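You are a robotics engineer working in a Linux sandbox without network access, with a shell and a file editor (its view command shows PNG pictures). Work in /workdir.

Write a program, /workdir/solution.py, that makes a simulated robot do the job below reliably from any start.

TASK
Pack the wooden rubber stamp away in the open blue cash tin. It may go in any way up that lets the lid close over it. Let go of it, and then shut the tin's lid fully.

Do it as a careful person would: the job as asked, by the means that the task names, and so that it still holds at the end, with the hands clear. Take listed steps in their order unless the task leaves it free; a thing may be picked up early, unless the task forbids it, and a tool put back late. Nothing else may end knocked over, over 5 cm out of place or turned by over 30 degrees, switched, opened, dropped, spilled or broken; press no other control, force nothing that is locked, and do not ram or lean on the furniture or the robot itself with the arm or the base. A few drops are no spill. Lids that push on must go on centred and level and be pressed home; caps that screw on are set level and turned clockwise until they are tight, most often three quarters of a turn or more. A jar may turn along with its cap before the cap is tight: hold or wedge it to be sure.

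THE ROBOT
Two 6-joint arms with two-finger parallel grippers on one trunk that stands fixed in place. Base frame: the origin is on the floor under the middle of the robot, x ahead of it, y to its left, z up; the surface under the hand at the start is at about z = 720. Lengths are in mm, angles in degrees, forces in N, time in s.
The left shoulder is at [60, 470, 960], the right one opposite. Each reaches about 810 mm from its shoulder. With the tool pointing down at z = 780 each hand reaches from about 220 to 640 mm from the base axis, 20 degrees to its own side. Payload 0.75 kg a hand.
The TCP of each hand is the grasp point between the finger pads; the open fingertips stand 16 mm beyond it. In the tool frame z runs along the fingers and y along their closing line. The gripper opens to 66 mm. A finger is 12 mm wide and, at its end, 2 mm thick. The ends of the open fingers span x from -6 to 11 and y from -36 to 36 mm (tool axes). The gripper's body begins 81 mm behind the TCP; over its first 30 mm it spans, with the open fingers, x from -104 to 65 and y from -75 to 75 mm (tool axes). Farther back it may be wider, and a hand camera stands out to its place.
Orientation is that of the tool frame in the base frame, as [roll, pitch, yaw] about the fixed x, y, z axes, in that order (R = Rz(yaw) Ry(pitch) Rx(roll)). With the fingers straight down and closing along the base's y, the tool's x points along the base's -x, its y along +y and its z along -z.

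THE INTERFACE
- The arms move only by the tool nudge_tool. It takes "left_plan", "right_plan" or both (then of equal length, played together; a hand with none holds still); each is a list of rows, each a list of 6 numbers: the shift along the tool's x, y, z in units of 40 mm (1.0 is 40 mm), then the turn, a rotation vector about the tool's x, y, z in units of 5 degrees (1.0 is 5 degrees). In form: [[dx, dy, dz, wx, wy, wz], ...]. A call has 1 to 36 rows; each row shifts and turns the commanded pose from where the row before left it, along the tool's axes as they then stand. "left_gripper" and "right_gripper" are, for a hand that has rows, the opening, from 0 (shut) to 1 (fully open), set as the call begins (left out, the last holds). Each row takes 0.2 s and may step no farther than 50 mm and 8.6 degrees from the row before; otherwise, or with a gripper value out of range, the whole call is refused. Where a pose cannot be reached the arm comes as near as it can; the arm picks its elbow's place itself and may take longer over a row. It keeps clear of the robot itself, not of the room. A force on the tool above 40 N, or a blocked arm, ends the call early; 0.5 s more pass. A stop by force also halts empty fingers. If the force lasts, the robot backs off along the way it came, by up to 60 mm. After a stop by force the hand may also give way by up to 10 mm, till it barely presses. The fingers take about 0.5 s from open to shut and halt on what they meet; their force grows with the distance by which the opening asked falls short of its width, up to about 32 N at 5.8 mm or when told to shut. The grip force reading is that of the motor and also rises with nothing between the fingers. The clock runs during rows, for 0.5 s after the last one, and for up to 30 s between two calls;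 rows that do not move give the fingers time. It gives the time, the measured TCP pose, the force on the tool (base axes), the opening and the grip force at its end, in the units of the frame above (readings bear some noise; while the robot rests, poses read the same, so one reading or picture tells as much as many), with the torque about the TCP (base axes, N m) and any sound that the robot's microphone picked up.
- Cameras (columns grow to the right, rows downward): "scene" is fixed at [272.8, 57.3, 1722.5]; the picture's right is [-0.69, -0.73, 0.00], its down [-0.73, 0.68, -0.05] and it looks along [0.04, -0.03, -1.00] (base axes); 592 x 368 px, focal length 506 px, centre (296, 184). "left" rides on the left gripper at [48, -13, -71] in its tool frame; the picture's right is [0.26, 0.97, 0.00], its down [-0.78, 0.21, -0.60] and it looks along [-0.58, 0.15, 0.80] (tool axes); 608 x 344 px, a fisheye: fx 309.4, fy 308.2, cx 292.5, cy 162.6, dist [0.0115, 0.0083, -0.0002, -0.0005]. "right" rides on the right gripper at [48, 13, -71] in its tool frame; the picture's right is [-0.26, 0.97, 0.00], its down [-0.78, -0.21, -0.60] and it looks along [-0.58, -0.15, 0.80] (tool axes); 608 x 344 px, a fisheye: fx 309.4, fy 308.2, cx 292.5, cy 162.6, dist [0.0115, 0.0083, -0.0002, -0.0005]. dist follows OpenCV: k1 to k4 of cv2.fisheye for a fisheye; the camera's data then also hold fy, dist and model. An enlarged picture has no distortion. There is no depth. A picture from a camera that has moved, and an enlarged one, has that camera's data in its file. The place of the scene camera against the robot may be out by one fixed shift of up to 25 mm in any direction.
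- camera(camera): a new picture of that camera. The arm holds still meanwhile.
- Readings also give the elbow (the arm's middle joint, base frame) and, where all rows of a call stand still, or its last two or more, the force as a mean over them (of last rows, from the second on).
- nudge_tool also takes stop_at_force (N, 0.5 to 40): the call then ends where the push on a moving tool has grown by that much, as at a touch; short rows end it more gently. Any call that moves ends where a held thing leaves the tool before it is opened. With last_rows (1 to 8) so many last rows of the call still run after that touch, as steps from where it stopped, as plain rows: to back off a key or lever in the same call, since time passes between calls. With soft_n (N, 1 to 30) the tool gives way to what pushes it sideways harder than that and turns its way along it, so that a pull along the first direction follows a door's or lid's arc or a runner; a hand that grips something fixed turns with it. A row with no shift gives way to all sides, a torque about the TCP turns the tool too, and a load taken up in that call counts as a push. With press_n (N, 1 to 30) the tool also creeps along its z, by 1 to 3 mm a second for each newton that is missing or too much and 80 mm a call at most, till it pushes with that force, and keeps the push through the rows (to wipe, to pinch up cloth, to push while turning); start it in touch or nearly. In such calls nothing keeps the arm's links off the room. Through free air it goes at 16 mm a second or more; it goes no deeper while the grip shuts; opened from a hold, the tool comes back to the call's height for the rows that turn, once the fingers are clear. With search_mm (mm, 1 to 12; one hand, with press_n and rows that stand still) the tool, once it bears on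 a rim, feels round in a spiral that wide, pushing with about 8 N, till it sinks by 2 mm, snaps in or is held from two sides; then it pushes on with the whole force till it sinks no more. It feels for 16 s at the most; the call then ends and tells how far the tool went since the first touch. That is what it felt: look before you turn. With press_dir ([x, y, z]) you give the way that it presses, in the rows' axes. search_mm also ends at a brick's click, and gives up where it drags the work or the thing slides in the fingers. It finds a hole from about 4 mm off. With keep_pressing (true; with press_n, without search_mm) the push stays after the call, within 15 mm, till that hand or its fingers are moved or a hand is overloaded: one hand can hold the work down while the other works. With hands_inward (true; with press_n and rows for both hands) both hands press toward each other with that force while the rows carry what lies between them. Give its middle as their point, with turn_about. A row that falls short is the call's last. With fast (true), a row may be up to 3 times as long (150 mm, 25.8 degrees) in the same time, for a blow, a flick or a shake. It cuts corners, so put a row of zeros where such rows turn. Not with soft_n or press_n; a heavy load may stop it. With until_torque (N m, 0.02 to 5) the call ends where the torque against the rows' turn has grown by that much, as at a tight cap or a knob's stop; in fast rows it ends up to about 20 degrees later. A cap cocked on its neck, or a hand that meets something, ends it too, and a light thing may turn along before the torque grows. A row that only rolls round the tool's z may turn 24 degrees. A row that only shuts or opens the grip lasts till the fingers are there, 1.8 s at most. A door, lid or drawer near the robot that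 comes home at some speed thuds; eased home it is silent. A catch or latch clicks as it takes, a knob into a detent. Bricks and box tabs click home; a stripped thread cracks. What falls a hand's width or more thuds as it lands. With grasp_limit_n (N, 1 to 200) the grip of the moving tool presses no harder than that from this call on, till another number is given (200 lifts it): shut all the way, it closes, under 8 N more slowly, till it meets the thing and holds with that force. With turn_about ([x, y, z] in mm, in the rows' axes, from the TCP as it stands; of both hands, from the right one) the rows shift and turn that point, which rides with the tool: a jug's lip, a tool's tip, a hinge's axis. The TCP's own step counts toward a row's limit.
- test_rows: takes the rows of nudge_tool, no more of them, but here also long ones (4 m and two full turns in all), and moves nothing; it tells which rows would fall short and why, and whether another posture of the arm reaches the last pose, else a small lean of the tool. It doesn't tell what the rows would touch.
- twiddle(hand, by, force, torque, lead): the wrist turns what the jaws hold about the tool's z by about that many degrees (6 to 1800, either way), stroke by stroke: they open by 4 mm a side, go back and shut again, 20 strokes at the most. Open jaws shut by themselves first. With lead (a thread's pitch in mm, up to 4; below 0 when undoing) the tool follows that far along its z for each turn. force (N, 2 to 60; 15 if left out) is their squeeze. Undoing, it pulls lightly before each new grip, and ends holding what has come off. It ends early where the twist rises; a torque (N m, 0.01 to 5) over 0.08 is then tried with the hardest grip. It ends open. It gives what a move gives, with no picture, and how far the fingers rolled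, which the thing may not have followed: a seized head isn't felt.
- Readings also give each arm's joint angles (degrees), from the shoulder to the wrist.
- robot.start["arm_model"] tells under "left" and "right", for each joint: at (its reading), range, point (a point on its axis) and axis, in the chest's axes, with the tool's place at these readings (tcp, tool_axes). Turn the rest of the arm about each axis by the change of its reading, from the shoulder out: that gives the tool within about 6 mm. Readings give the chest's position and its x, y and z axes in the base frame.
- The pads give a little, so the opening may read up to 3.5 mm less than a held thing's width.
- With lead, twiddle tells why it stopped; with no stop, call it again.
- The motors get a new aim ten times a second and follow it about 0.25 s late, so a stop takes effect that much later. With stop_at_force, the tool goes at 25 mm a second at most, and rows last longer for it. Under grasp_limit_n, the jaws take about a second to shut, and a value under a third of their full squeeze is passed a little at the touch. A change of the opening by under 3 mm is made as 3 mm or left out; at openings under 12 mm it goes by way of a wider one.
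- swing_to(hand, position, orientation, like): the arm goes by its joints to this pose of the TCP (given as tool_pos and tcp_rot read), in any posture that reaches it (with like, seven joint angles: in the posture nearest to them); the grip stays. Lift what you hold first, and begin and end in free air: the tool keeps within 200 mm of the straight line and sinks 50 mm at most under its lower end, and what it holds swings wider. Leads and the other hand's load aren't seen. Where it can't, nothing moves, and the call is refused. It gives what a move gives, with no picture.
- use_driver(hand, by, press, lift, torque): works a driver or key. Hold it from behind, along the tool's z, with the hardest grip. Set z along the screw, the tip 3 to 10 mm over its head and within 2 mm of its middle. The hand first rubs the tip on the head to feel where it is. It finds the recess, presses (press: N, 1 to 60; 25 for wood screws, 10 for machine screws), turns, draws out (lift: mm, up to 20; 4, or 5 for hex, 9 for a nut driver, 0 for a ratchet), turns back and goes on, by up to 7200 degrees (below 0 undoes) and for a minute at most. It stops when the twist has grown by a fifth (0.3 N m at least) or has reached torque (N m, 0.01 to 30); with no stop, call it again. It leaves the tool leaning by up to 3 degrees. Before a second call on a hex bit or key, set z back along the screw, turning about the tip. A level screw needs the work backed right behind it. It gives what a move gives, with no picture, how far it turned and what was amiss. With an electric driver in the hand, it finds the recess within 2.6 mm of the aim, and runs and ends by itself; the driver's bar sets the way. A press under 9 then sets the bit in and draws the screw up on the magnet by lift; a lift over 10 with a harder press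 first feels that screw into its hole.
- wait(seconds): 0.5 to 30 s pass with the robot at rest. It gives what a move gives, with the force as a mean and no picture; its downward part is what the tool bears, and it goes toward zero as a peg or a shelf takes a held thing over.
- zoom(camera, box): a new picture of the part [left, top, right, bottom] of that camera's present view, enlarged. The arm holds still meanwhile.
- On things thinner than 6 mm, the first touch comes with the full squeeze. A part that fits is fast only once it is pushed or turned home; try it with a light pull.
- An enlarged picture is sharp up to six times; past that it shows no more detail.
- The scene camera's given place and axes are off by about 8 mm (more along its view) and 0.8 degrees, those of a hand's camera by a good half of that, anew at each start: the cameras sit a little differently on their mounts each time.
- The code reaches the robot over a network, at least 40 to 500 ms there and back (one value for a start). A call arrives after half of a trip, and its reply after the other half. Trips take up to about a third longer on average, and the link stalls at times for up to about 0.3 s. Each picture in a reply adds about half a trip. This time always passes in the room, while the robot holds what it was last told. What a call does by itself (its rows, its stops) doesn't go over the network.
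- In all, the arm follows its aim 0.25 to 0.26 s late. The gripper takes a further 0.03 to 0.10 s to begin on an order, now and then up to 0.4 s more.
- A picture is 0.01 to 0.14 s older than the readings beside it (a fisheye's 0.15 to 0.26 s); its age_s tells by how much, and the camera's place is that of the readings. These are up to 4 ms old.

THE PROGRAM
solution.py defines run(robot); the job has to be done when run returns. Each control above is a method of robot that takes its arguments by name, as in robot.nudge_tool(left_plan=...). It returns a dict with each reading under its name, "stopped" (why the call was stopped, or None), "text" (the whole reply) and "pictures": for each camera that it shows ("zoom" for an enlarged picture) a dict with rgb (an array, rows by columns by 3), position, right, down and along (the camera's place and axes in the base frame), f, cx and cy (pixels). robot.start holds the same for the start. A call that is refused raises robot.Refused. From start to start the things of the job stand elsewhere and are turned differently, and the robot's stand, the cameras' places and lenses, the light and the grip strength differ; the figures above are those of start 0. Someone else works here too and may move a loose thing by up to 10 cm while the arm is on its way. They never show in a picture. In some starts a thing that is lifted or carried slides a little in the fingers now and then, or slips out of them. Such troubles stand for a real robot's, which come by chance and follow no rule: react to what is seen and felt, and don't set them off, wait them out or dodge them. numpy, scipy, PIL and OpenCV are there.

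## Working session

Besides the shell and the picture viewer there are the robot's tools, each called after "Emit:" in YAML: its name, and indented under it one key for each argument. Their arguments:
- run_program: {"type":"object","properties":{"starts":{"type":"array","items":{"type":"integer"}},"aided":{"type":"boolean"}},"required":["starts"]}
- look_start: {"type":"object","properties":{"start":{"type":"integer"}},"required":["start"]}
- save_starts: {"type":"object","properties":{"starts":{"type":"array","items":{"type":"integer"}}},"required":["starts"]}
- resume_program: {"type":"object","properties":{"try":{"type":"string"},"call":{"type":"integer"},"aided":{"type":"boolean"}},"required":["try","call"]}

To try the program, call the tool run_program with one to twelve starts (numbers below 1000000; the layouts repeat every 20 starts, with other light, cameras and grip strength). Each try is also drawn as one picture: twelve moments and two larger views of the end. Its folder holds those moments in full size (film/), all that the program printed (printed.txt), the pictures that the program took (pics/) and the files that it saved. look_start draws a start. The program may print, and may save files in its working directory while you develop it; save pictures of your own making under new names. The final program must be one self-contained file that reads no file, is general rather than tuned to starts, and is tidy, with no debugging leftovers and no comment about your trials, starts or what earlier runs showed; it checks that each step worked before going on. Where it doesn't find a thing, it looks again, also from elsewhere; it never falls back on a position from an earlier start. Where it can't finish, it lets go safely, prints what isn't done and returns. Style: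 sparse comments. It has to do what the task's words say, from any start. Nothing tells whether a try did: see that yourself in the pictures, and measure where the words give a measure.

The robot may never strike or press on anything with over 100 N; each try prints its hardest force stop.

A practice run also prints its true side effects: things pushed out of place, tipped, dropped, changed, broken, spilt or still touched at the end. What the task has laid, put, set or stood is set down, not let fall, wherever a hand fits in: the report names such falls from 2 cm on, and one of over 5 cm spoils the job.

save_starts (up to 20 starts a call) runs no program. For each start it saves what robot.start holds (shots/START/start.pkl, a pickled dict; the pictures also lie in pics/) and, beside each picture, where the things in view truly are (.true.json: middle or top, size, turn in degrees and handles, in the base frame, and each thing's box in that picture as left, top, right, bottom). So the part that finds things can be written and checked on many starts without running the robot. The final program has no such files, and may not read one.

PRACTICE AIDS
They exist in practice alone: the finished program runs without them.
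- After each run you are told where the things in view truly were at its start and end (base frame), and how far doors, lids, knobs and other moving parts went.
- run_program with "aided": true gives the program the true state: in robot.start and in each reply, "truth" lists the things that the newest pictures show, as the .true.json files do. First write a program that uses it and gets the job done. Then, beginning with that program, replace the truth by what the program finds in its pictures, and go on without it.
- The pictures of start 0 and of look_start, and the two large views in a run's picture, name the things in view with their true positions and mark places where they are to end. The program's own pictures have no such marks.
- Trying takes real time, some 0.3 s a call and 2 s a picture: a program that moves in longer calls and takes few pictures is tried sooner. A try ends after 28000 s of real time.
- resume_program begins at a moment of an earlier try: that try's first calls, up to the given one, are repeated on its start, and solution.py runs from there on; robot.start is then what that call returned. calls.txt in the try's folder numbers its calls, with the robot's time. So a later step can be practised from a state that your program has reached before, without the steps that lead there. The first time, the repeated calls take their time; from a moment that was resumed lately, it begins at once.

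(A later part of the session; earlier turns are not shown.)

Emit:
resume_program:
  try: "015_start17"
  call: 65
  aided: true

```text
start 17: the program ran to its end; ended at 344 s after 128 calls; force stops 0; side effects: none; picture: runs/016_start17/film.png
truly, at the start (base frame, mm): rubber stamp middle [543.0, -41.0, 759.0], turned 17.0 degrees; cash tin top [483.0, 150.0, 724.0], turned 73.0 degrees; cash tin lid middle [608.0, 112.0, 854.0], turned to 105.0 degrees (shut 0.0, open 105.0); dial middle [590.0, -115.0, 768.0], turned to 0.0 degrees (shut 0.0, open 355.0); cash tin middle [483.0, 150.0, 746.0], turned 73.0 degrees; ink pad middle [510.0, -240.0, 728.0], turned -90.0 degrees; kitchen timer middle [590.0, -115.0, 737.0], turned -90.0 degrees
truly, at the end (base frame, mm): rubber stamp middle [443.0, 85.0, 740.0], turned -94.0 degrees; cash tin top [484.0, 155.0, 724.0], turned 72.0 degrees; cash tin lid middle [481.0, 156.0, 796.0], turned to -0.0 degrees (shut 0.0, open 105.0); bench scale tare button middle [464.0, 375.0, 739.0], slid to -0.0 (shut 0.0, open 2.0)
truly, parts that move: cash tin lid turns from 0 (shut) to 105 (open) degrees: 105 at the start, -0 to 105 on the way, -0 at the end; dial turns from 0 (shut) to 355 (open) degrees: 0 at the start, 0 to 0 on the way, 0 at the end; bench scale tare button slides from 0 (shut) to 2 (open) mm: -0 at the start, -0 to -0 on the way, -0 at the end; desk fan vanes turns from 0 (shut) to 180 (open) degrees: 0 at the start, 0 to 0 on the way, 0 at the end; thermostat dial turns from 0 (shut) to 180 (open) degrees: 0 at the start, 0 to 0 on the way, 0 at the end; desk fan speed dial turns from 0 (shut) to 120 (open) degrees: 0 at the start, 0 to 0 on the way, 0 at the end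; printer print key slides from 0 (shut) to 4 (open) mm: -0 at the start, -0 to -0 on the way, -0 at the end; printer power key slides from 0 (shut) to 4 (open) mm: -0 at the start, -0 to -0 on the way, -0 at the end
Done: the stamp lies in the tin and the lid is shut.
```

```bash
cd /workdir && cat dev/brief.sh; awk '/PLAN/{c++} c>=1' runs/016_start17/out.txt | grep -v -E "^ +(->|err|cal)" | cut -c1-170 | head -120
```

```text
#!/bin/bash
# usage: brief.sh PATTERN dirs...
p=$1; shift
for d in "$@"; do echo "== $d"; grep -E "$p" $d/out.txt | sed 's/array//g; s/np.float64//g; s/  */ /g' | cut -c1-${W:-170}; done
PLAN plan (np.float64(6.406962028675981), 1) [  23.4   43.5   94.6   93.1   44.7 -108.1] [-23.   0.   9.] 17.0 [0.18, 0.84, -0.5]
  mv right 171.5 [ 227.9 -421.4 1098.9] F [1.7, -0.7, -1.4] q [ 16. -35. 113.   2. 101.  15.] op 52.5  
  mv right 177.4 [ 509.2 -124.   807.2] F [1.9, -1.6, 3.7] q [  23.   44.   94.   95.   45. -108.] op 52.5  
update 0 1.0 chi 0.1 [-0.1  0.   0.   0.   0.1 -0.  -0.1]
refit 0.92 0.68 [-1.7 -2.4 -0.2  0.3 -0.2 -1. ]
  mv right 180.1 [512.8 -97.  778.2] F [-11.3, -7.0, 7.5] q [  26.   50.   89.   97.   43. -109.] op 52.5  
  mv right 181.8 [513.5 -95.7 780.4] F [0.5, -1.5, -6.8] q [  26.   50.   89.   97.   43. -109.] op 52.5  
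  mv right 183.4 [515.9 -93.9 787.2] F [7.8, 3.4, -8.4] q [  26.   49.   89.   97.   43. -109.] op 52.5  
refit 0.95 0.68 [-0.  -1.2  0.6  0.9 -0.3 -0.7]
  mv right 185.8 [519.7 -76.5 772.2] F [-12.9, -7.8, 10.3] q [  28.   53.   84.   97.   42. -107.] op 52.2  
  mv right 186.8 [520.2 -76.1 772.4] F [-1.0, -4.1, -1.4] q [  28.   53.   84.   97.   41. -107.] op 52.2  
  mv right 187.8 [518.7 -73.9 772.6] F [6.2, 2.6, -6.4] q [  28.   53.   84.   97.   41. -107.] op 52.5  
  mv right 188.9 [518.8 -73.8 772.9] F [10.3, 6.2, -9.5] q [  28.   53.   84.   97.   41. -107.] op 52.5  
  mv right 189.9 [519.3 -75.6 772.9] F [11.6, 8.7, -11.2] q [  28.   52.   84.   97.   41. -106.] op 52.5  
  mv right 190.9 [519.3 -75.5 773.8] F [9.6, 6.5, -11.1] q [  28.   52.   84.   97.   41. -106.] op 52.5  
  mv right 192.9 [519.2 -75.3 774.9] F [10.5, 6.1, -5.6] q [  28.   52.   84.   97.   41. -106.] op 16.3  
opening 16.3
  mv right 195.4 [516.3 -88.6 821.5] F [13.8, 9.3, -9.7] q [  27.   45.   89.   92.   42. -101.] op 16.3  
refit 0.91 0.66 [ 5.3  9.8  0.7  7.1 -3.6 -1.1]
update 0 1.0 chi 0.1 [-0.1  0.   0.   0.   0.  -0.  -0.1]
RELEASE 3.9 [  32.8   46.3   90.2   60.7   62.1 -104.3]
  mv right 198.8 [368.  -90.  854.5] F [12.3, 7.1, -8.4] q [ 33.  36.  91.  58.  67. -95.] op 16.3  
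refit 0.96 0.67 [-0.   0.3 -0.1 -1.1 -0.3  0.1]
update 0 1.0 chi 0.1 [-0.1  0.   0.   0.   0.  -0.  -0.1]
  mv right 200.9 [366.4 -89.5 832.6] F [-2.3, -2.0, 4.2] q [ 33.  39.  91.  59.  66. -97.] op 16.3  
  mv right 202.5 [367.8 -88.7 834.3] F [3.7, 2.3, -7.9] q [ 33.  39.  91.  59.  66. -98.] op 16.3  
  mv right 203.5 [368.6 -87.9 839.2] F [9.8, 5.8, -7.8] q [ 33.  38.  91.  59.  66. -98.] op 16.3  
  mv right 205.8 [365.8 -89.8 791.1] F [-8.4, -6.7, 5.2] q [  33.   44.   91.   61.   63. -102.] op 16.3  
  mv right 207.4 [368.2 -88.1 793.2] F [-2.0, -2.0, -7.6] q [  33.   44.   90.   61.   63. -102.] op 16.3  
  mv right 208.4 [369.4 -87.5 796.8] F [8.3, 5.4, -9.7] q [  33.   44.   90.   61.   63. -102.] op 16.3  
refit 0.98 0.68 [-0.1  0.4 -0.1 -0.4 -0.2  0.3]
  mv right 210.9 [366.5 -87.9 778.7] F [-8.9, -7.3, 11.4] q [  33.   46.   91.   63.   62. -104.] op 16.3  
STATE tin [486.  146.8] 73.1 104.9 stamp (array([383.9, -75.7, 742.9]), [0.91, 0.26, -0.32], -153) packed False cpu 19
TRUTH tin [483.0, 150.0, 724.0] 73.0 105.0 stamp [381.0, -71.0, 744.0] -136.0 110 [699.0, 788.0]
  mv right 213.2 [366.6 -87.9 778.7] F [0.7, 0.5, 0.1] q [  33.   46.   90.   63.   62. -104.] op 48.1  
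  mv right 216.2 [365.6 -90.1 854.2] F [3.3, 3.0, -8.3] q [ 33.  36.  91.  59.  67. -95.] op 48.1  
  mv right 221.1 [ 229.9 -422.4 1099.7] F [8.5, 3.1, 7.3] q [ 16. -34. 113.   2. 101.  15.] op 48.1  
update 0 1.0 chi 0.1 [-0.1  0.   0.   0.   0.  -0.  -0.1]
stamp? [384.9 -78.6 750. ] 0.9 1.0
STATE tin [486.2 146.7] 73.1 104.9 stamp (array([387.6, -78. , 740.8]), [0.89, 0.33, -0.3], -154) packed False cpu 20
TRUTH tin [483.0, 150.0, 724.0] 73.0 105.0 stamp [382.0, -75.0, 742.0] -160.0 108 [701.0, 784.0]
PLAN plan_packing (np.float64(3.5975017846575374), -1) [ 50.7  39.9  95.5 -84.8 -25.9 -95.1] [-23.  -0.   9.] 17.0 [0.08, -0.79, -0.61]
  mv left 225.4 [ 226.9  421.8 1098.4] F [0.6, -0.6, 1.2] q [ 17. -35. 113.  -2. 103.  17.] op 52.2  
  mv left 233.3 [357.  -29.6 803.5] F [-8.7, 10.8, 5.8] q [ 51.  40.  96. -87. -24. -94.] op 52.2  
  mv left 234.2 [356.7 -29.8 803.4] F [-8.9, 11.2, 5.6] q [ 51.  40.  96. -87. -24. -94.] op 52.2  
update 0 1.0 chi 0.1 [-0.1  0.1  0.   0.   0.1 -0.  -0.1]
refit 0.99 0.82 [-3.5  4.6 -4.4  0.6  0.7 -0.3]
  mv left 237.0 [356.4 -52.4 769.5] F [-8.1, 12.6, 8.2] q [ 53.  47.  90. -84. -23. -96.] op 52.2  
  mv left 238.8 [359.3 -55.9 774.4] F [0.4, 1.7, -7.8] q [ 53.  47.  89. -84. -23. -96.] op 52.2  
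  mv left 240.5 [360.4 -57.8 781.4] F [1.5, -1.4, -8.2] q [ 53.  46.  89. -84. -23. -96.] op 52.2  
refit 0.99 0.74 [ 0.2  0.9  0.7 -0.1 -0.  -0.1]
  mv left 243.0 [359.9 -71.5 758.2] F [-7.3, 14.1, 11.3] q [ 54.  51.  84. -85. -22. -94.] op 52.2  
  mv left 244.7 [361.2 -75.9 762.1] F [3.0, -1.9, -5.2] q [ 54.  51.  84. -85. -22. -94.] op 52.2  
  mv left 246.3 [360.9 -75.8 762.2] F [4.1, -5.8, -10.6] q [ 54.  51.  84. -86. -22. -93.] op 52.2  
  mv left 247.9 [363.  -76.6 767.9] F [6.0, -10.4, -12.1] q [ 54.  50.  84. -86. -22. -93.] op 52.2  
  mv left 249.6 [363.7 -76.3 768.9] F [4.9, -8.6, -4.2] q [ 54.  50.  84. -86. -22. -93.] op 16.3  
opening 16.3
  mv left 252.1 [359.9 -61.6 811.8] F [8.7, -13.8, -11.7] q [ 54.  43.  89. -95. -22. -83.] op 16.3  
refit 0.99 0.83 [ 4.8 -7.4  0.3 -1.  -0.6 -0.7]
update 0 1.0 chi 0.1 [-0.   0.1 -0.   0.   0.  -0.  -0.1]
RELEASE 1.2 [  24.8   51.7   80.4   56.8   51.  -104.1]
  mv left 260.9 [ 531.4  125.  1026. ] F [-5.3, 4.3, 1.6] q [ 47.  32.  56. -35.  74. -44.] op 16.3  
  mv left 264.9 [485.9 131.2 820.1] F [5.2, -2.0, 4.6] q [ 25.  42.  81.  49.  58. -95.] op 15.9  
refit 0.76 0.37 [-0.7 -6.7 -6.6  1.9 -8.   2. ]
update -1 0.0 chi 0.0 [0. 0. 0. 0. 0. 0. 0.]
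update 0 1.0 chi 0.2 [ 0.  -0.3 -0.2 -0.   0.   0.  -0.1]
update -1 0.0 chi 0.0 [0. 0. 0. 0. 0. 0. 0.]
RELEASE 0.8 [ 23.8  52.2  82.3  64.7  48.7 -97.2]
  mv left 267.7 [494.4 131.2 819.2] F [18.0, -8.4, -7.1] q [ 24.  42.  84.  57.  55. -87.] op 15.9  
refit 0.92 0.56 [ 0.6  3.2  9.1 -2.9  8.5 -2. ]
update -1 0.8 chi 4.0 [-0.2 10.8 -5.1  0.7 -0.   0.8  0.1]
RELEASE 0.3 [  26.9   51.9   81.1   59.9   48.9 -106. ]
  mv left 270.1 [478.1 113.4 824.9] F [-0.7, 2.4, -7.5] q [ 27.  42.  83.  52.  54. -96.] op 15.9  
refit 0.82 0.41 [ 0.5 -4.4 -1.8  2.  -0.2  1.8]
update -1 0.3 chi 0.4 [-0.1  1.1 -0.8  0.1 -0.   0.   0. ]
update 0 1.0 chi 0.1 [ 0.  -0.2 -0.1 -0.   0.   0.  -0. ]
update -1 0.3 chi 0.4 [-0.1  1.1 -0.8  0.1  0.   0.   0. ]
  mv left 272.8 [477.2 112.6 801.1] F [-16.0, 9.9, 5.0] q [ 27.  45.  83.  53.  53. -98.] op 15.9  
  mv left 274.4 [479.8 110.6 805.6] F [8.0, -3.6, -9.0] q [ 27.  45.  82.  53.  53. -99.] op 15.9  
  mv left 275.4 [480.1 110.5 808.5] F [17.6, -10.1, -9.6] q [ 27.  44.  82.  53.  53. -99.] op 15.9  
  mv left 277.7 [473.1 114.3 756. ] F [-11.8, 8.0, 6.0] q [  27.   50.   82.   56.   51. -102.] op 15.9  
  mv left 279.5 [478.7 111.3 762.2] F [8.9, -2.9, -8.3] q [  27.   50.   82.   56.   51. -103.] op 15.9  
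  mv left 281.2 [480.4 110.5 767.2] F [14.6, -8.4, -10.4] q [  27.   50.   82.   56.   51. -103.] op 15.9  
refit 0.94 0.18 [-0.4 -1.9 -1.3 -1.9  0.1 -1.5]
  mv left 283.6 [479.  111.3 751.7] F [-15.2, 7.7, 15.9] q [  27.   51.   82.   58.   50. -105.] op 15.9  
STATE tin [484.9 147.8] 73.3 104.8 stamp (array([445.7,  81.5, 745.1]), [-1.0, -0.01, 0.09], -90) packed False cpu 24
TRUTH tin [483.0, 150.0, 724.0] 73.0 105.0 stamp [443.0, 81.0, 745.0] -93.0 85 [723.0, 766.0]
  mv left 286.3 [479.  111.1 751.7] F [2.5, -1.9, -0.1] q [  27.   51.   82.   58.   50. -105.] op 48.1  
  mv left 289.1 [477.  113.7 823.3] F [13.8, -7.5, -8.6] q [ 27.  42.  83.  52.  55. -96.] op 48.1  
  mv left 294.2 [ 230.1  421.4 1097.7] F [9.6, -4.1, 7.1] q [ 17. -34. 113.  -2. 102.  16.] op 48.1  
update 0 1.0 chi 0.0 [-0.   0.   0.1  0.   0.  -0.  -0.1]
stamp? [455.3  76.7 750. ] 0.87 1.0
STATE tin [485.  147.8] 73.3 104.8 stamp (array([446.9,  78.4, 737.4]), [-1.0, 0.06, 0.01], -93) packed True cpu 24
TRUTH tin [483.0, 150.0, 724.0] 73.0 105.0 stamp [443.0, 80.0, 740.0] -93.0 89 [723.0, 756.0]
LID 1 (-125, 140, 0) [-105.  -12.    0.] [-90.  30.   0.] 1 0.5
  mv right 297.5 [ 227.6 -423.7 1099.3] F [1.7, -0.4, -0.9] q [ 15. -35. 113.   2. 101.  15.] op 65.9  
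  mv right 304.1 [577.5 -57.4 908.9] F [-14.1, -7.5, 3.7] q [ 29.  43.  81. -69. -35.  62.] op 65.9  
update 0 1.0 chi 0.0 [-0.   0.   0.1  0.   0.  -0.  -0.1]
update 1 1.0 chi 3.0 [-0.2 -3.7 -4.  -0.5  0.1 -0.2  0.2]
  mv right 305.6 [576.7 -56.8 915.7] F [16.9, 7.7, -8.8] q [ 29.  42.  81. -68. -35.  61.] op 65.9  
  mv right 306.6 [575.5 -56.9 918.3] F [15.7, 10.4, -6.8] q [ 29.  42.  82. -68. -35.  61.] op 65.9  
  mv right 309.3 [590.   -3.7 891. ] F [-15.4, -12.9, 4.3] q [ 33.  52.  67. -73. -29.  69.] op 65.9  
  mv right 311.1 [590.6  -1.4 897.3] F [-0.7, -1.5, -7.7] q [ 33.  51.  67. -73. -29.  70.] op 65.9  
  mv right 312.7 [591.   -0.9 903.8] F [3.6, 1.3, -8.1] q [ 34.  51.  67. -74. -29.  70.] op 65.9  
  mv right 320.6 [445.7  41.2 879.9] F [12.0, 11.1, -11.4] q [ 42.  44.  87. -61. -40.  -5.] op 65.9  
  mv right 323.4 [419.2  48.9 852.6] F [4.5, 3.1, -2.0] q [ 45.  44.  89. -65. -35. -19.] op 65.9  
update 1 0.95 chi 0.9 [ 1.2 -0.2  0.8 -0.1 -0.1 -0.6 -3. ]
  mv right 327.1 [402.9  54.3 811.1] F [-8.0, -12.5, 8.8] q [ 49.  46.  89. -64. -26. -32.] op 65.9  
  mv right 328.7 [402.2  56.5 812.1] F [-6.0, -7.7, -5.6] q [ 50.  46.  89. -65. -25. -32.] op 65.9  
  mv right 330.4 [401.5  58.7 814. ] F [-0.9, -7.0, -9.3] q [ 50.  46.  88. -65. -25. -32.] op 65.9  
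STATE tin [484.5 147.2] 72.5 20.1 stamp (array([446.9,  78.4, 737.4]), [-1.0, 0.06, 0.01], -93) packed True cpu 25
TRUTH tin [484.0, 154.0, 724.0] 72.0 3.6 stamp [444.0, 85.0, 740.0] -94.0 89 [723.0, 756.0]
  mv right 333.6 [397.   35.1 824. ] F [8.9, 12.9, -9.6] q [ 48.  42.  95. -61. -27. -37.] op 65.9  ('EXTRA', {'heard': 'thud'})
update 1 0.99 chi 1.7 [ 1.2  5.5  0.7  0.2 -0.  -0.4 -0.3]
STATE tin [485.5 151.8] 72.2 -0.3 stamp (array([446.9,  78.4, 737.4]), [-1.0, 0.06, 0.01], -93) packed True cpu 25
TRUTH tin [484.0, 155.0, 724.0] 72.0 -0.0 stamp [443.0, 85.0, 740.0] -94.0 89 [723.0, 756.0]
  mv right 336.3 [389.5  10.5 829. ] F [9.7, 11.3, -8.7] q [ 47.  38. 101. -58. -30. -42.] op 65.9  
update 1 1.0 chi 0.1 [ 0.7  0.6  0.5  0.1 -0.  -0.1 -0.3]
  mv right 342.8 [ 229.9 -421.6 1099.2] F [8.0, 3.2, 5.7] q [ 15. -34. 113.   2. 101.  15.] op 65.9  
update 0 0.99 chi 0.6 [-0.6 -0.5  0.3  0.   0.   0.2  0.1]
```

View /workdir/runs/016_start17/film.png

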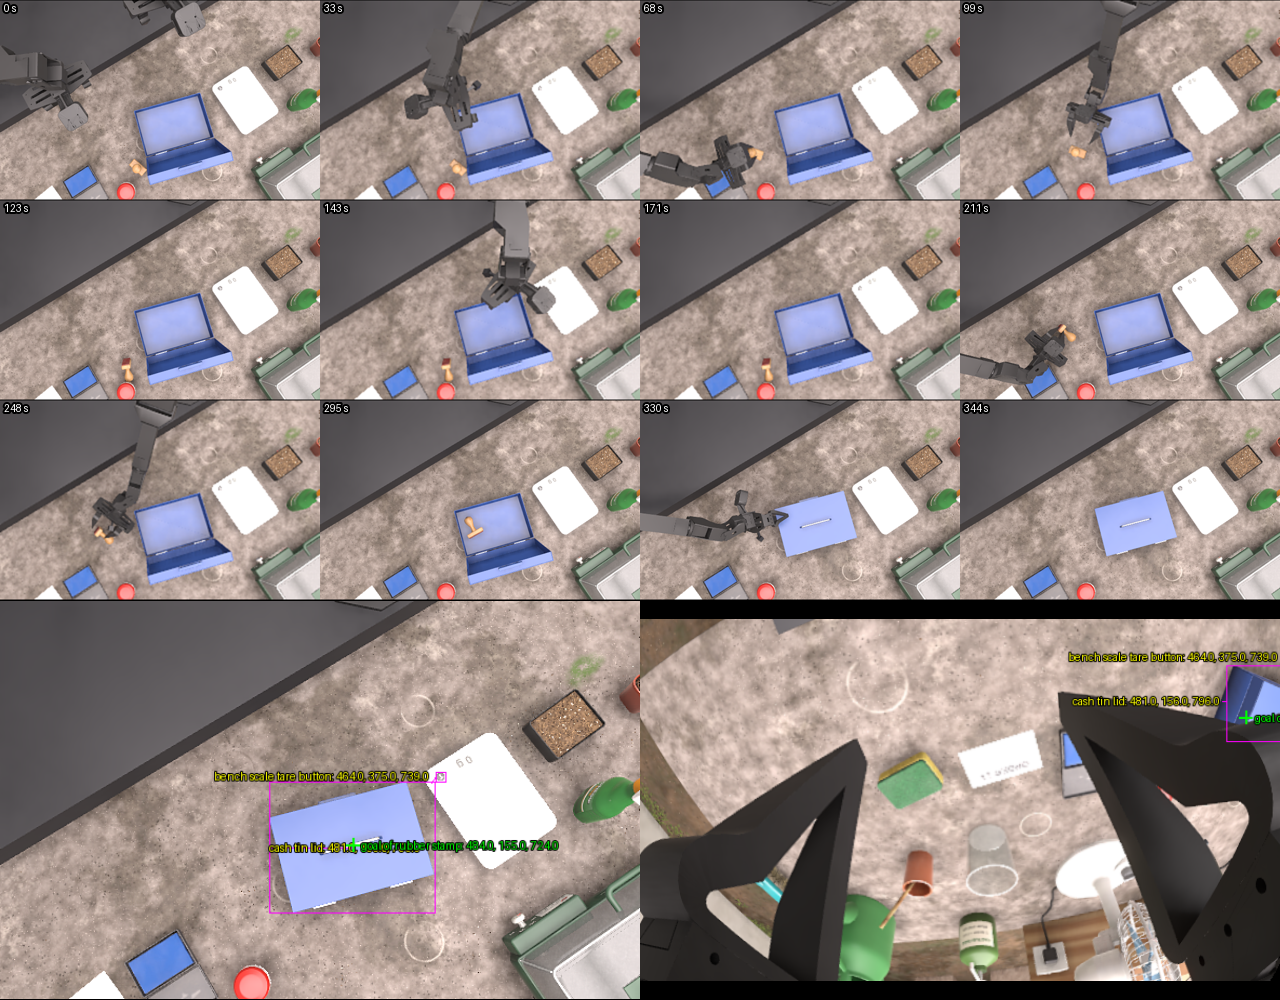

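```bash
cd /workdir && for d in runs/015_start15 runs/015_start19; do echo == $d; awk '/PLAN/{c++} /^LID/{exit} c>=1' $d/out.txt | grep -v -E "^ +(cal)" | awk '/opening/{c++} c>=1' | sed 's/array//g; s/  */ /g' | cut -c1-150 | grep -v "^ ->" | head -60; done
```

```text
== runs/015_start15
opening 29.6
 mv right 58.2 [ 370.4 -135.6 840.1] F [7.2, 11.4, -9.1] q [ 65. 25. 117. -83. 44. 129.] op 29.6 
 err [-1.1 0.6 1.5] [ 0.1 -0.4 0.4 -0.4 -0.4 0.6]
refit 0.88 0.95 [ 4.3 0.3 -0.2 0. 4.1 0.1]
update 0 1.0 chi 0.0 [-0. -0. 0. -0. 0. 0. -0.]
RELEASE 2.6 [ 44.1 61.7 53.6 25.2 40.5 131.6]
 mv right 65.5 [486.2 20.5 823.6] F [-20.3, -18.8, 0.5] q [ 45. 54. 54. 20. 49. 136.] op 29.6 
 err [-3.4 -2.1 -6.7] [-0.1 0.3 0.5 0.5 0.4 -0.6]
refit 0.84 0.92 [ 0.1 -0.2 -1.2 1.6 -0.3 0.1]
update 1 0.94 chi 0.1 [-0.1 -0.7 -0.1 -0.1 -0. -0. 0. ]
 mv right 67.5 [488.6 21.1 804.6] F [-14.9, -14.2, 3.7] q [ 45. 56. 54. 20. 47. 135.] op 29.6 
 err [-1. -1.5 -5.3] [-0.1 0.5 -0.2 0.1 0.4 0. ]
 mv right 68.7 [490.6 22.8 808.9] F [3.8, 3.1, -7.5] q [ 45. 56. 54. 20. 47. 135.] op 29.6 
 err [ 1. 0.3 -1. ] [ 0. 0.2 -0.2 -0.1 -0.2 0. ]
 mv right 71.0 [488.5 22.7 762.5] F [1.0, 0.0, 4.4] q [ 45. 60. 54. 22. 43. 133.] op 29.6 
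 err [-1.1 0.1 -5.4] [ 0. 0.7 -0.3 0.3 0. 0.2]
 mv right 72.2 [489.5 23.8 766.9] F [12.0, 13.1, -9.0] q [ 45. 60. 54. 22. 43. 133.] op 29.6 
 err [-0.1 1.2 -1. ] [ 0.1 0.3 -0.4 -0. 0.1 -0.3]
refit 0.88 0.92 [-0.3 0.1 0. -0.2 -0.1 -0.3]
 mv right 74.7 [484.4 18.7 741.5] F [-16.3, -16.6, 7.2] q [ 45. 62. 55. 23. 42. 132.] op 29.5 
 err [-5.2 -3.9 -8.6] [0. 0.2 0.9 0.2 0.2 0. ]
 mv right 76.4 [488.1 21.4 744.7] F [-5.0, -6.1, -1.9] q [ 45. 62. 54. 23. 41. 132.] op 29.5 
 err [-1.4 -1.1 -5.4] [ 0. 0.4 0.3 0.2 -0.3 -0.1]
 mv right 77.5 [490.7 24. 752.8] F [10.7, 10.1, -8.5] q [ 45. 61. 54. 23. 41. 131.] op 29.5 
 err [1.1 1.5 2.7] [ 0.1 -0.1 -0.2 -0.1 -0.1 -0.2]
 mv right 78.5 [490.5 23.8 753.4] F [7.3, 7.3, -2.6] q [ 45. 61. 54. 23. 41. 131.] op 29.5 
 err [0.9 1.2 3.4] [-0.1 -0.1 -0.2 0.4 0.2 -0.5]
 mv right 79.6 [490.8 22.8 751.3] F [-2.7, -1.6, 2.4] q [ 45. 61. 54. 23. 41. 132.] op 29.5 
 err [1.2 0.2 1.3] [ 0.1 -0.2 0.3 -0.3 -0.6 0.6]
STATE tin [526.7 34.2] 181.7 104.4 stamp (([496.9, 48.1, 743.7]), [-0.24, -0.97, 0.05], -14) packed False cpu 6
TRUTH tin [522.0, 33.0, 724.0] -178.0 105.0 stamp [493.0, 47.0, 752.0] -13.0 89 [735.0, 768.0]
 mv right 81.5 [490.6 22.5 750.9] F [0.4, -0.2, 1.4] q [ 45. 61. 54. 23. 41. 132.] op 47.5 
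 mv right 84.5 [490.4 22. 829.3] F [-2.2, -2.5, -8.1] q [ 45. 53. 54. 20. 49. 137.] op 47.5 
 err [-0.4 -0.8 -2.1] [-0.1 0.2 -0.1 0.1 0.3 0.2]
 mv right 90.4 [ 229.9 -424.2 1100.3] F [8.6, 3.7, 7.1] q [ 15. -35. 113. -2. 102. 14.] op 47.5 
 err [ 0.3 -2.9 0.8] [-1.8 -0.4 0.1 0.8 -0.1 -1.8]
update 0 1.0 chi 0.0 [-0. -0. -0. -0. 0. 0. -0.]
stamp? [500.4 56.8 750. ] 0.8 1.0
STATE tin [526.6 34.3] 181.7 104.4 stamp (([498.1, 48.7, 736.9]), [-0.25, -0.97, -0.04], -15) packed True cpu 7
TRUTH tin [522.0, 33.0, 724.0] -178.0 105.0 stamp [493.0, 46.0, 740.0] -14.0 89 [723.0, 756.0]
== runs/015_start19
opening 29.4
 mv left 73.6 [ 448.6 -114.4 833.1] F [10.5, -18.0, -13.2] q [ 51. 55. 69. -65. -19. 53.] op 26.2 
 err [ 0.6 1.1 -2.5] [-0.2 0.2 -0.2 -1.6 -0.2 1.2]
refit 0.77 0.98 [ 1.1 -1.3 -4.9 -3.4 -1.2 1.9]
update 0 0.99 chi 0.0 [ 0. -0. 0. -0. 0. 0. -0.]
RELEASE 4.6 [ 23.6 50.5 88.1 -95.4 -43.5 -31.3]
 mv left 79.7 [512.9 123.3 839.3] F [3.3, -2.5, 2.8] q [ 24. 40. 90. -103. -44. -22.] op 26.1 
 err [-0.2 0.5 -3. ] [ 0. 0.3 -0.1 -0.3 0.2 0. ]
refit 0.74 0.92 [ 8. 0.2 -1.6 -1.4 1.3 -2.6]
update -1 0.43 chi 0.3 [-3. -0.3 -0. -0. 0.3 -0.3 0.1]
update 0 0.99 chi 0.0 [ 0.1 -0. -0.1 -0. 0. 0. -0. ]
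update -1 0.43 chi 0.4 [-3.2 -0.4 -0.1 -0.1 0.3 -0.3 0.1]
 mv left 82.2 [510.8 123.6 823. ] F [-7.8, 2.3, 5.6] q [ 24. 42. 90. -101. -44. -24.] op 26.1 
 err [-2.4 0.8 -2.5] [-0. 0.1 0. -0.7 -0.4 0.7]
 mv left 84.2 [512.4 123.1 781.6] F [-10.5, 5.7, 6.0] q [ 24. 47. 89. -96. -43. -31.] op 26.1 
 err [-0.7 0.3 -1.9] [ 0. 0.2 -0.1 -0.3 -0. 0.1]
refit 0.75 0.88 [-0.2 -0.4 0.1 -0.6 0.1 0.1]
 mv left 86.4 [514. 124.5 765.2] F [-7.7, 5.0, 6.2] q [ 23. 50. 88. -94. -42. -34.] op 26.1 
 err [ 0.9 1.7 -0.4] [-0.1 -0.1 0.3 0.3 0.4 -0.1]
STATE tin [529.9 155.1] 90.7 104.3 stamp (([551.1, 114.6, 752.1]), [-0.89, 0.27, 0.36], 74) packed False cpu 15
TRUTH tin [524.0, 150.0, 724.0] 91.0 105.0 stamp [548.0, 112.0, 755.0] -105.0 70 [726.0, 784.0]
 mv left 88.1 [513.9 124.4 763.9] F [-9.3, 4.9, 6.4] q [ 23. 50. 88. -94. -42. -35.] op 48.2 
 mv left 91.1 [514.7 125.2 846. ] F [12.5, -6.2, -9.1] q [ 23. 39. 90. -103. -43. -22.] op 48.2 
 err [0.7 0.7 0.8] [-0. -0.2 0.1 -0.2 0.3 -0.2]
 mv left 98.2 [ 229.6 422.1 1098.9] F [10.3, -2.2, 5.1] q [ 16. -35. 113. 2. 101. 13.] op 48.2 
 err [ 0. 0.8 -0.6] [-0.5 -0.6 0.5 0.2 -0.7 -0.1]
update 0 0.99 chi 0.0 [ 0. -0. 0. -0. 0. 0. -0.]
stamp? [569.9 111.2 750. ] 0.87 1.0
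STATE tin [530. 155.] 90.7 104.3 stamp (([559.7, 114.7, 736. ]), [-0.97, 0.22, 0.03], -103) packed True cpu 16
TRUTH tin [524.0, 150.0, 724.0] 91.0 105.0 stamp [554.0, 108.0, 740.0] -103.0 89 [723.0, 756.0]
```

```bash
cd /workdir && cat dev/rep.py; python3 dev/rep.py runs/01[3-6]_start* | cut -c1-220
```

```text
import sys,re,glob
for d in sys.argv[1:]:
    L=open(d+'/out.txt').read().splitlines();o=[d.split('start')[1]]
    fits=[float(l.split()[1]) for l in L if l.startswith('refit')]
    ups=[(float(l.split()[2]),float(l.split()[4])) for l in L if l.startswith('update')]
    for i,l in enumerate(L):
        if l.startswith('PLAN'): o.append(('pack' if 'packing' in l else 'relay')+' %.1f'%float(re.search(r'float64\(([\d.]+)',l)[1])+('R' if ', 1)' in l else 'L'))
        if l.startswith('RELEASE'): o.append('rel'+l.split()[1]);rel=True
        if l.startswith('stamp?'): o.append('s'+l.split()[-2])
        if l.startswith('SETBACK'): o.append('['+l[8:70]+']')
        if l.startswith('LID'): o.append('lid'+l.split()[-1])
        if l.startswith('PRESS'): o.append('PRESS')
        if 'EXTRA' in l: o.append(l.split("EXTRA',")[1].strip(' )').replace("'heard': ",''))
        if l.startswith('TRUTH'):
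            m=re.match(r'TRUTH tin (.*) (\S+) (\S+) stamp (\[.*?\]|None) (\S+) (\S+) (.*)',l)
            prev=[x for x in L[:i] if x.startswith(('RELEASE','LID','stamp?','TRUTH'))]
            if prev and prev[-1].startswith('RELEASE'): o.append(f'<tilt{m[6]} z{m[7][1:4]}>')
            elif m[3]!='105.0': o.append(m[3]+'°')
    print(*o,'| refit min',min(fits,default=0),'bad updates',[u for u in ups if u[0]<.75 or u[1]>20])
10 s] pack 0.9L rel0.8 <tilt85 z725> s] s] lid-1 21.4° 6.2° {'thud'} -0.0° -0.0° | refit min 0.52 bad updates [(0.27, 0.0), (0.27, 0.0)]
11 s] pack 4.3R rel5.2 <tilt62 z728> s] s] lid-1 21.5° 6.4° {'thud'} -0.0° -0.0° | refit min 0.56 bad updates []
12 s] pack 0.9R rel0.8 <tilt86 z726> s] s] s] s] s] s] s] s] s] s] s] [the stamp was not found] s] s] s] s] s] s] s] s] s] s] s] [the stamp was not found] s] s] s] s] s] s] s] s] s] s] s] [the stamp was not found] s] s] 
24 s] pack 3.7L rel2.3 <tilt75 z725> s] s] s] s] s] s] s] s] [the stamp was not found] s] s] s] s] s] s] s] s] [the stamp was not found] s] s] s] s] s] s750.] s] s] [the stamp was not found] s] s] s] s] s] s] s] lid1 19.
27 s] pack 4.7L rel2.4 <tilt75 z726> s] s] pack 5.8L [the stamp is not where it was] s] s] pack 5.9L [the stamp is not where it was] s] s] pack 0.9L [the stamp is not where it was] s] s] pack 5.9L [the stamp is not where
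6 s] pack 1.3L rel1.0 <tilt81 z726> s] lid1 22.6° 7.0° {'thud'} -0.0° -0.0° | refit min 0.73 bad updates [(0.07, 11.8), (0.05, 1.3), (0.05, 1.2), (0.0, 0.0), (0.09, 6.3), (0.14, 10.0), (0.07, 1.7), (0.01, 0.7), (0.01, 0.
8 s] pack 2.3R rel2.3 rel2.5 <tilt93 z733> s] lid-1 21.4° 7.2° {'thud'} -0.0° -0.0° | refit min 0.49 bad updates [(0.59, 0.6), (0.59, 0.6)]
9 s] relay 1.6R rel1.6 <tilt2 z720> s] pack 0.9L rel0.9 <tilt82 z725> s] s] lid-1 22.0° 8.1° {'thud'} -0.0° -0.0° | refit min 0.67 bad updates [(0.63, 1.0), (0.0, 0.0), (0.0, 0.0)]
13 s0.72 relay 1.6R rel1.6 <tilt4 z720> s0.75 pack 1.2L rel1.3 <tilt84 z725> s0.66 s0.04 lid0.0 6.3° {'thud'} -0.0° -0.0° | refit min 0.85 bad updates []
14 s0.76 pack 2.3L rel2.5 <tilt78 z727> s0.89 lid0.4 5.8° {'thud'} -0.0° -0.0° | refit min 0.84 bad updates []
15 s0.76 pack 3.0R rel2.6 <tilt89 z735> s0.8 lid0.0 7.4° {'thud'} -0.0° -0.0° | refit min 0.84 bad updates []
16 s0.7 pack 3.9R rel3.7 <tilt79 z726> s0.93 lid0.4 7.3° {'thud'} -0.0° -0.0° | refit min 0.84 bad updates []
17 s0.73 relay 1.5R rel1.2 <tilt2 z721> s0.74 pack 1.1L {'stopped in row 9 (left hand)': 'the held thing left the tool; the commanded pose is now the measured one'} [left arm: stopped in row 9 (left hand): the held thing
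18 s0.8 relay 1.3R rel1.3 <tilt7 z720> s0.77 pack 1.0L rel0.9 <tilt84 z726> s0.95 lid0.4 7.9° {'thud'} -0.0° -0.0° | refit min 0.83 bad updates []
19 s0.8 pack 7.0L rel4.6 <tilt70 z726> s0.87 lid1.8 7.0° {'thud'} -0.0° -0.0° | refit min 0.74 bad updates [(0.43, 0.3), (0.43, 0.4)]
27 s0.74 pack 4.6L rel3.1 <tilt77 z726> s0.92 lid3.3 7.0° {'thud'} -0.0° -0.0° | refit min 0.85 bad updates []
17 s0.78 relay 6.4R rel3.9 <tilt110 z699> s0.9 pack 3.6L rel1.2 rel0.8 rel0.3 <tilt85 z723> s0.87 lid0.5 3.6° {'thud'} -0.0° -0.0° | refit min 0.76 bad updates [(0.51, 0.6), (0.0, 0.0), (0.0, 0.0), (0.3, 0.4), (0.3, 0.4)
```

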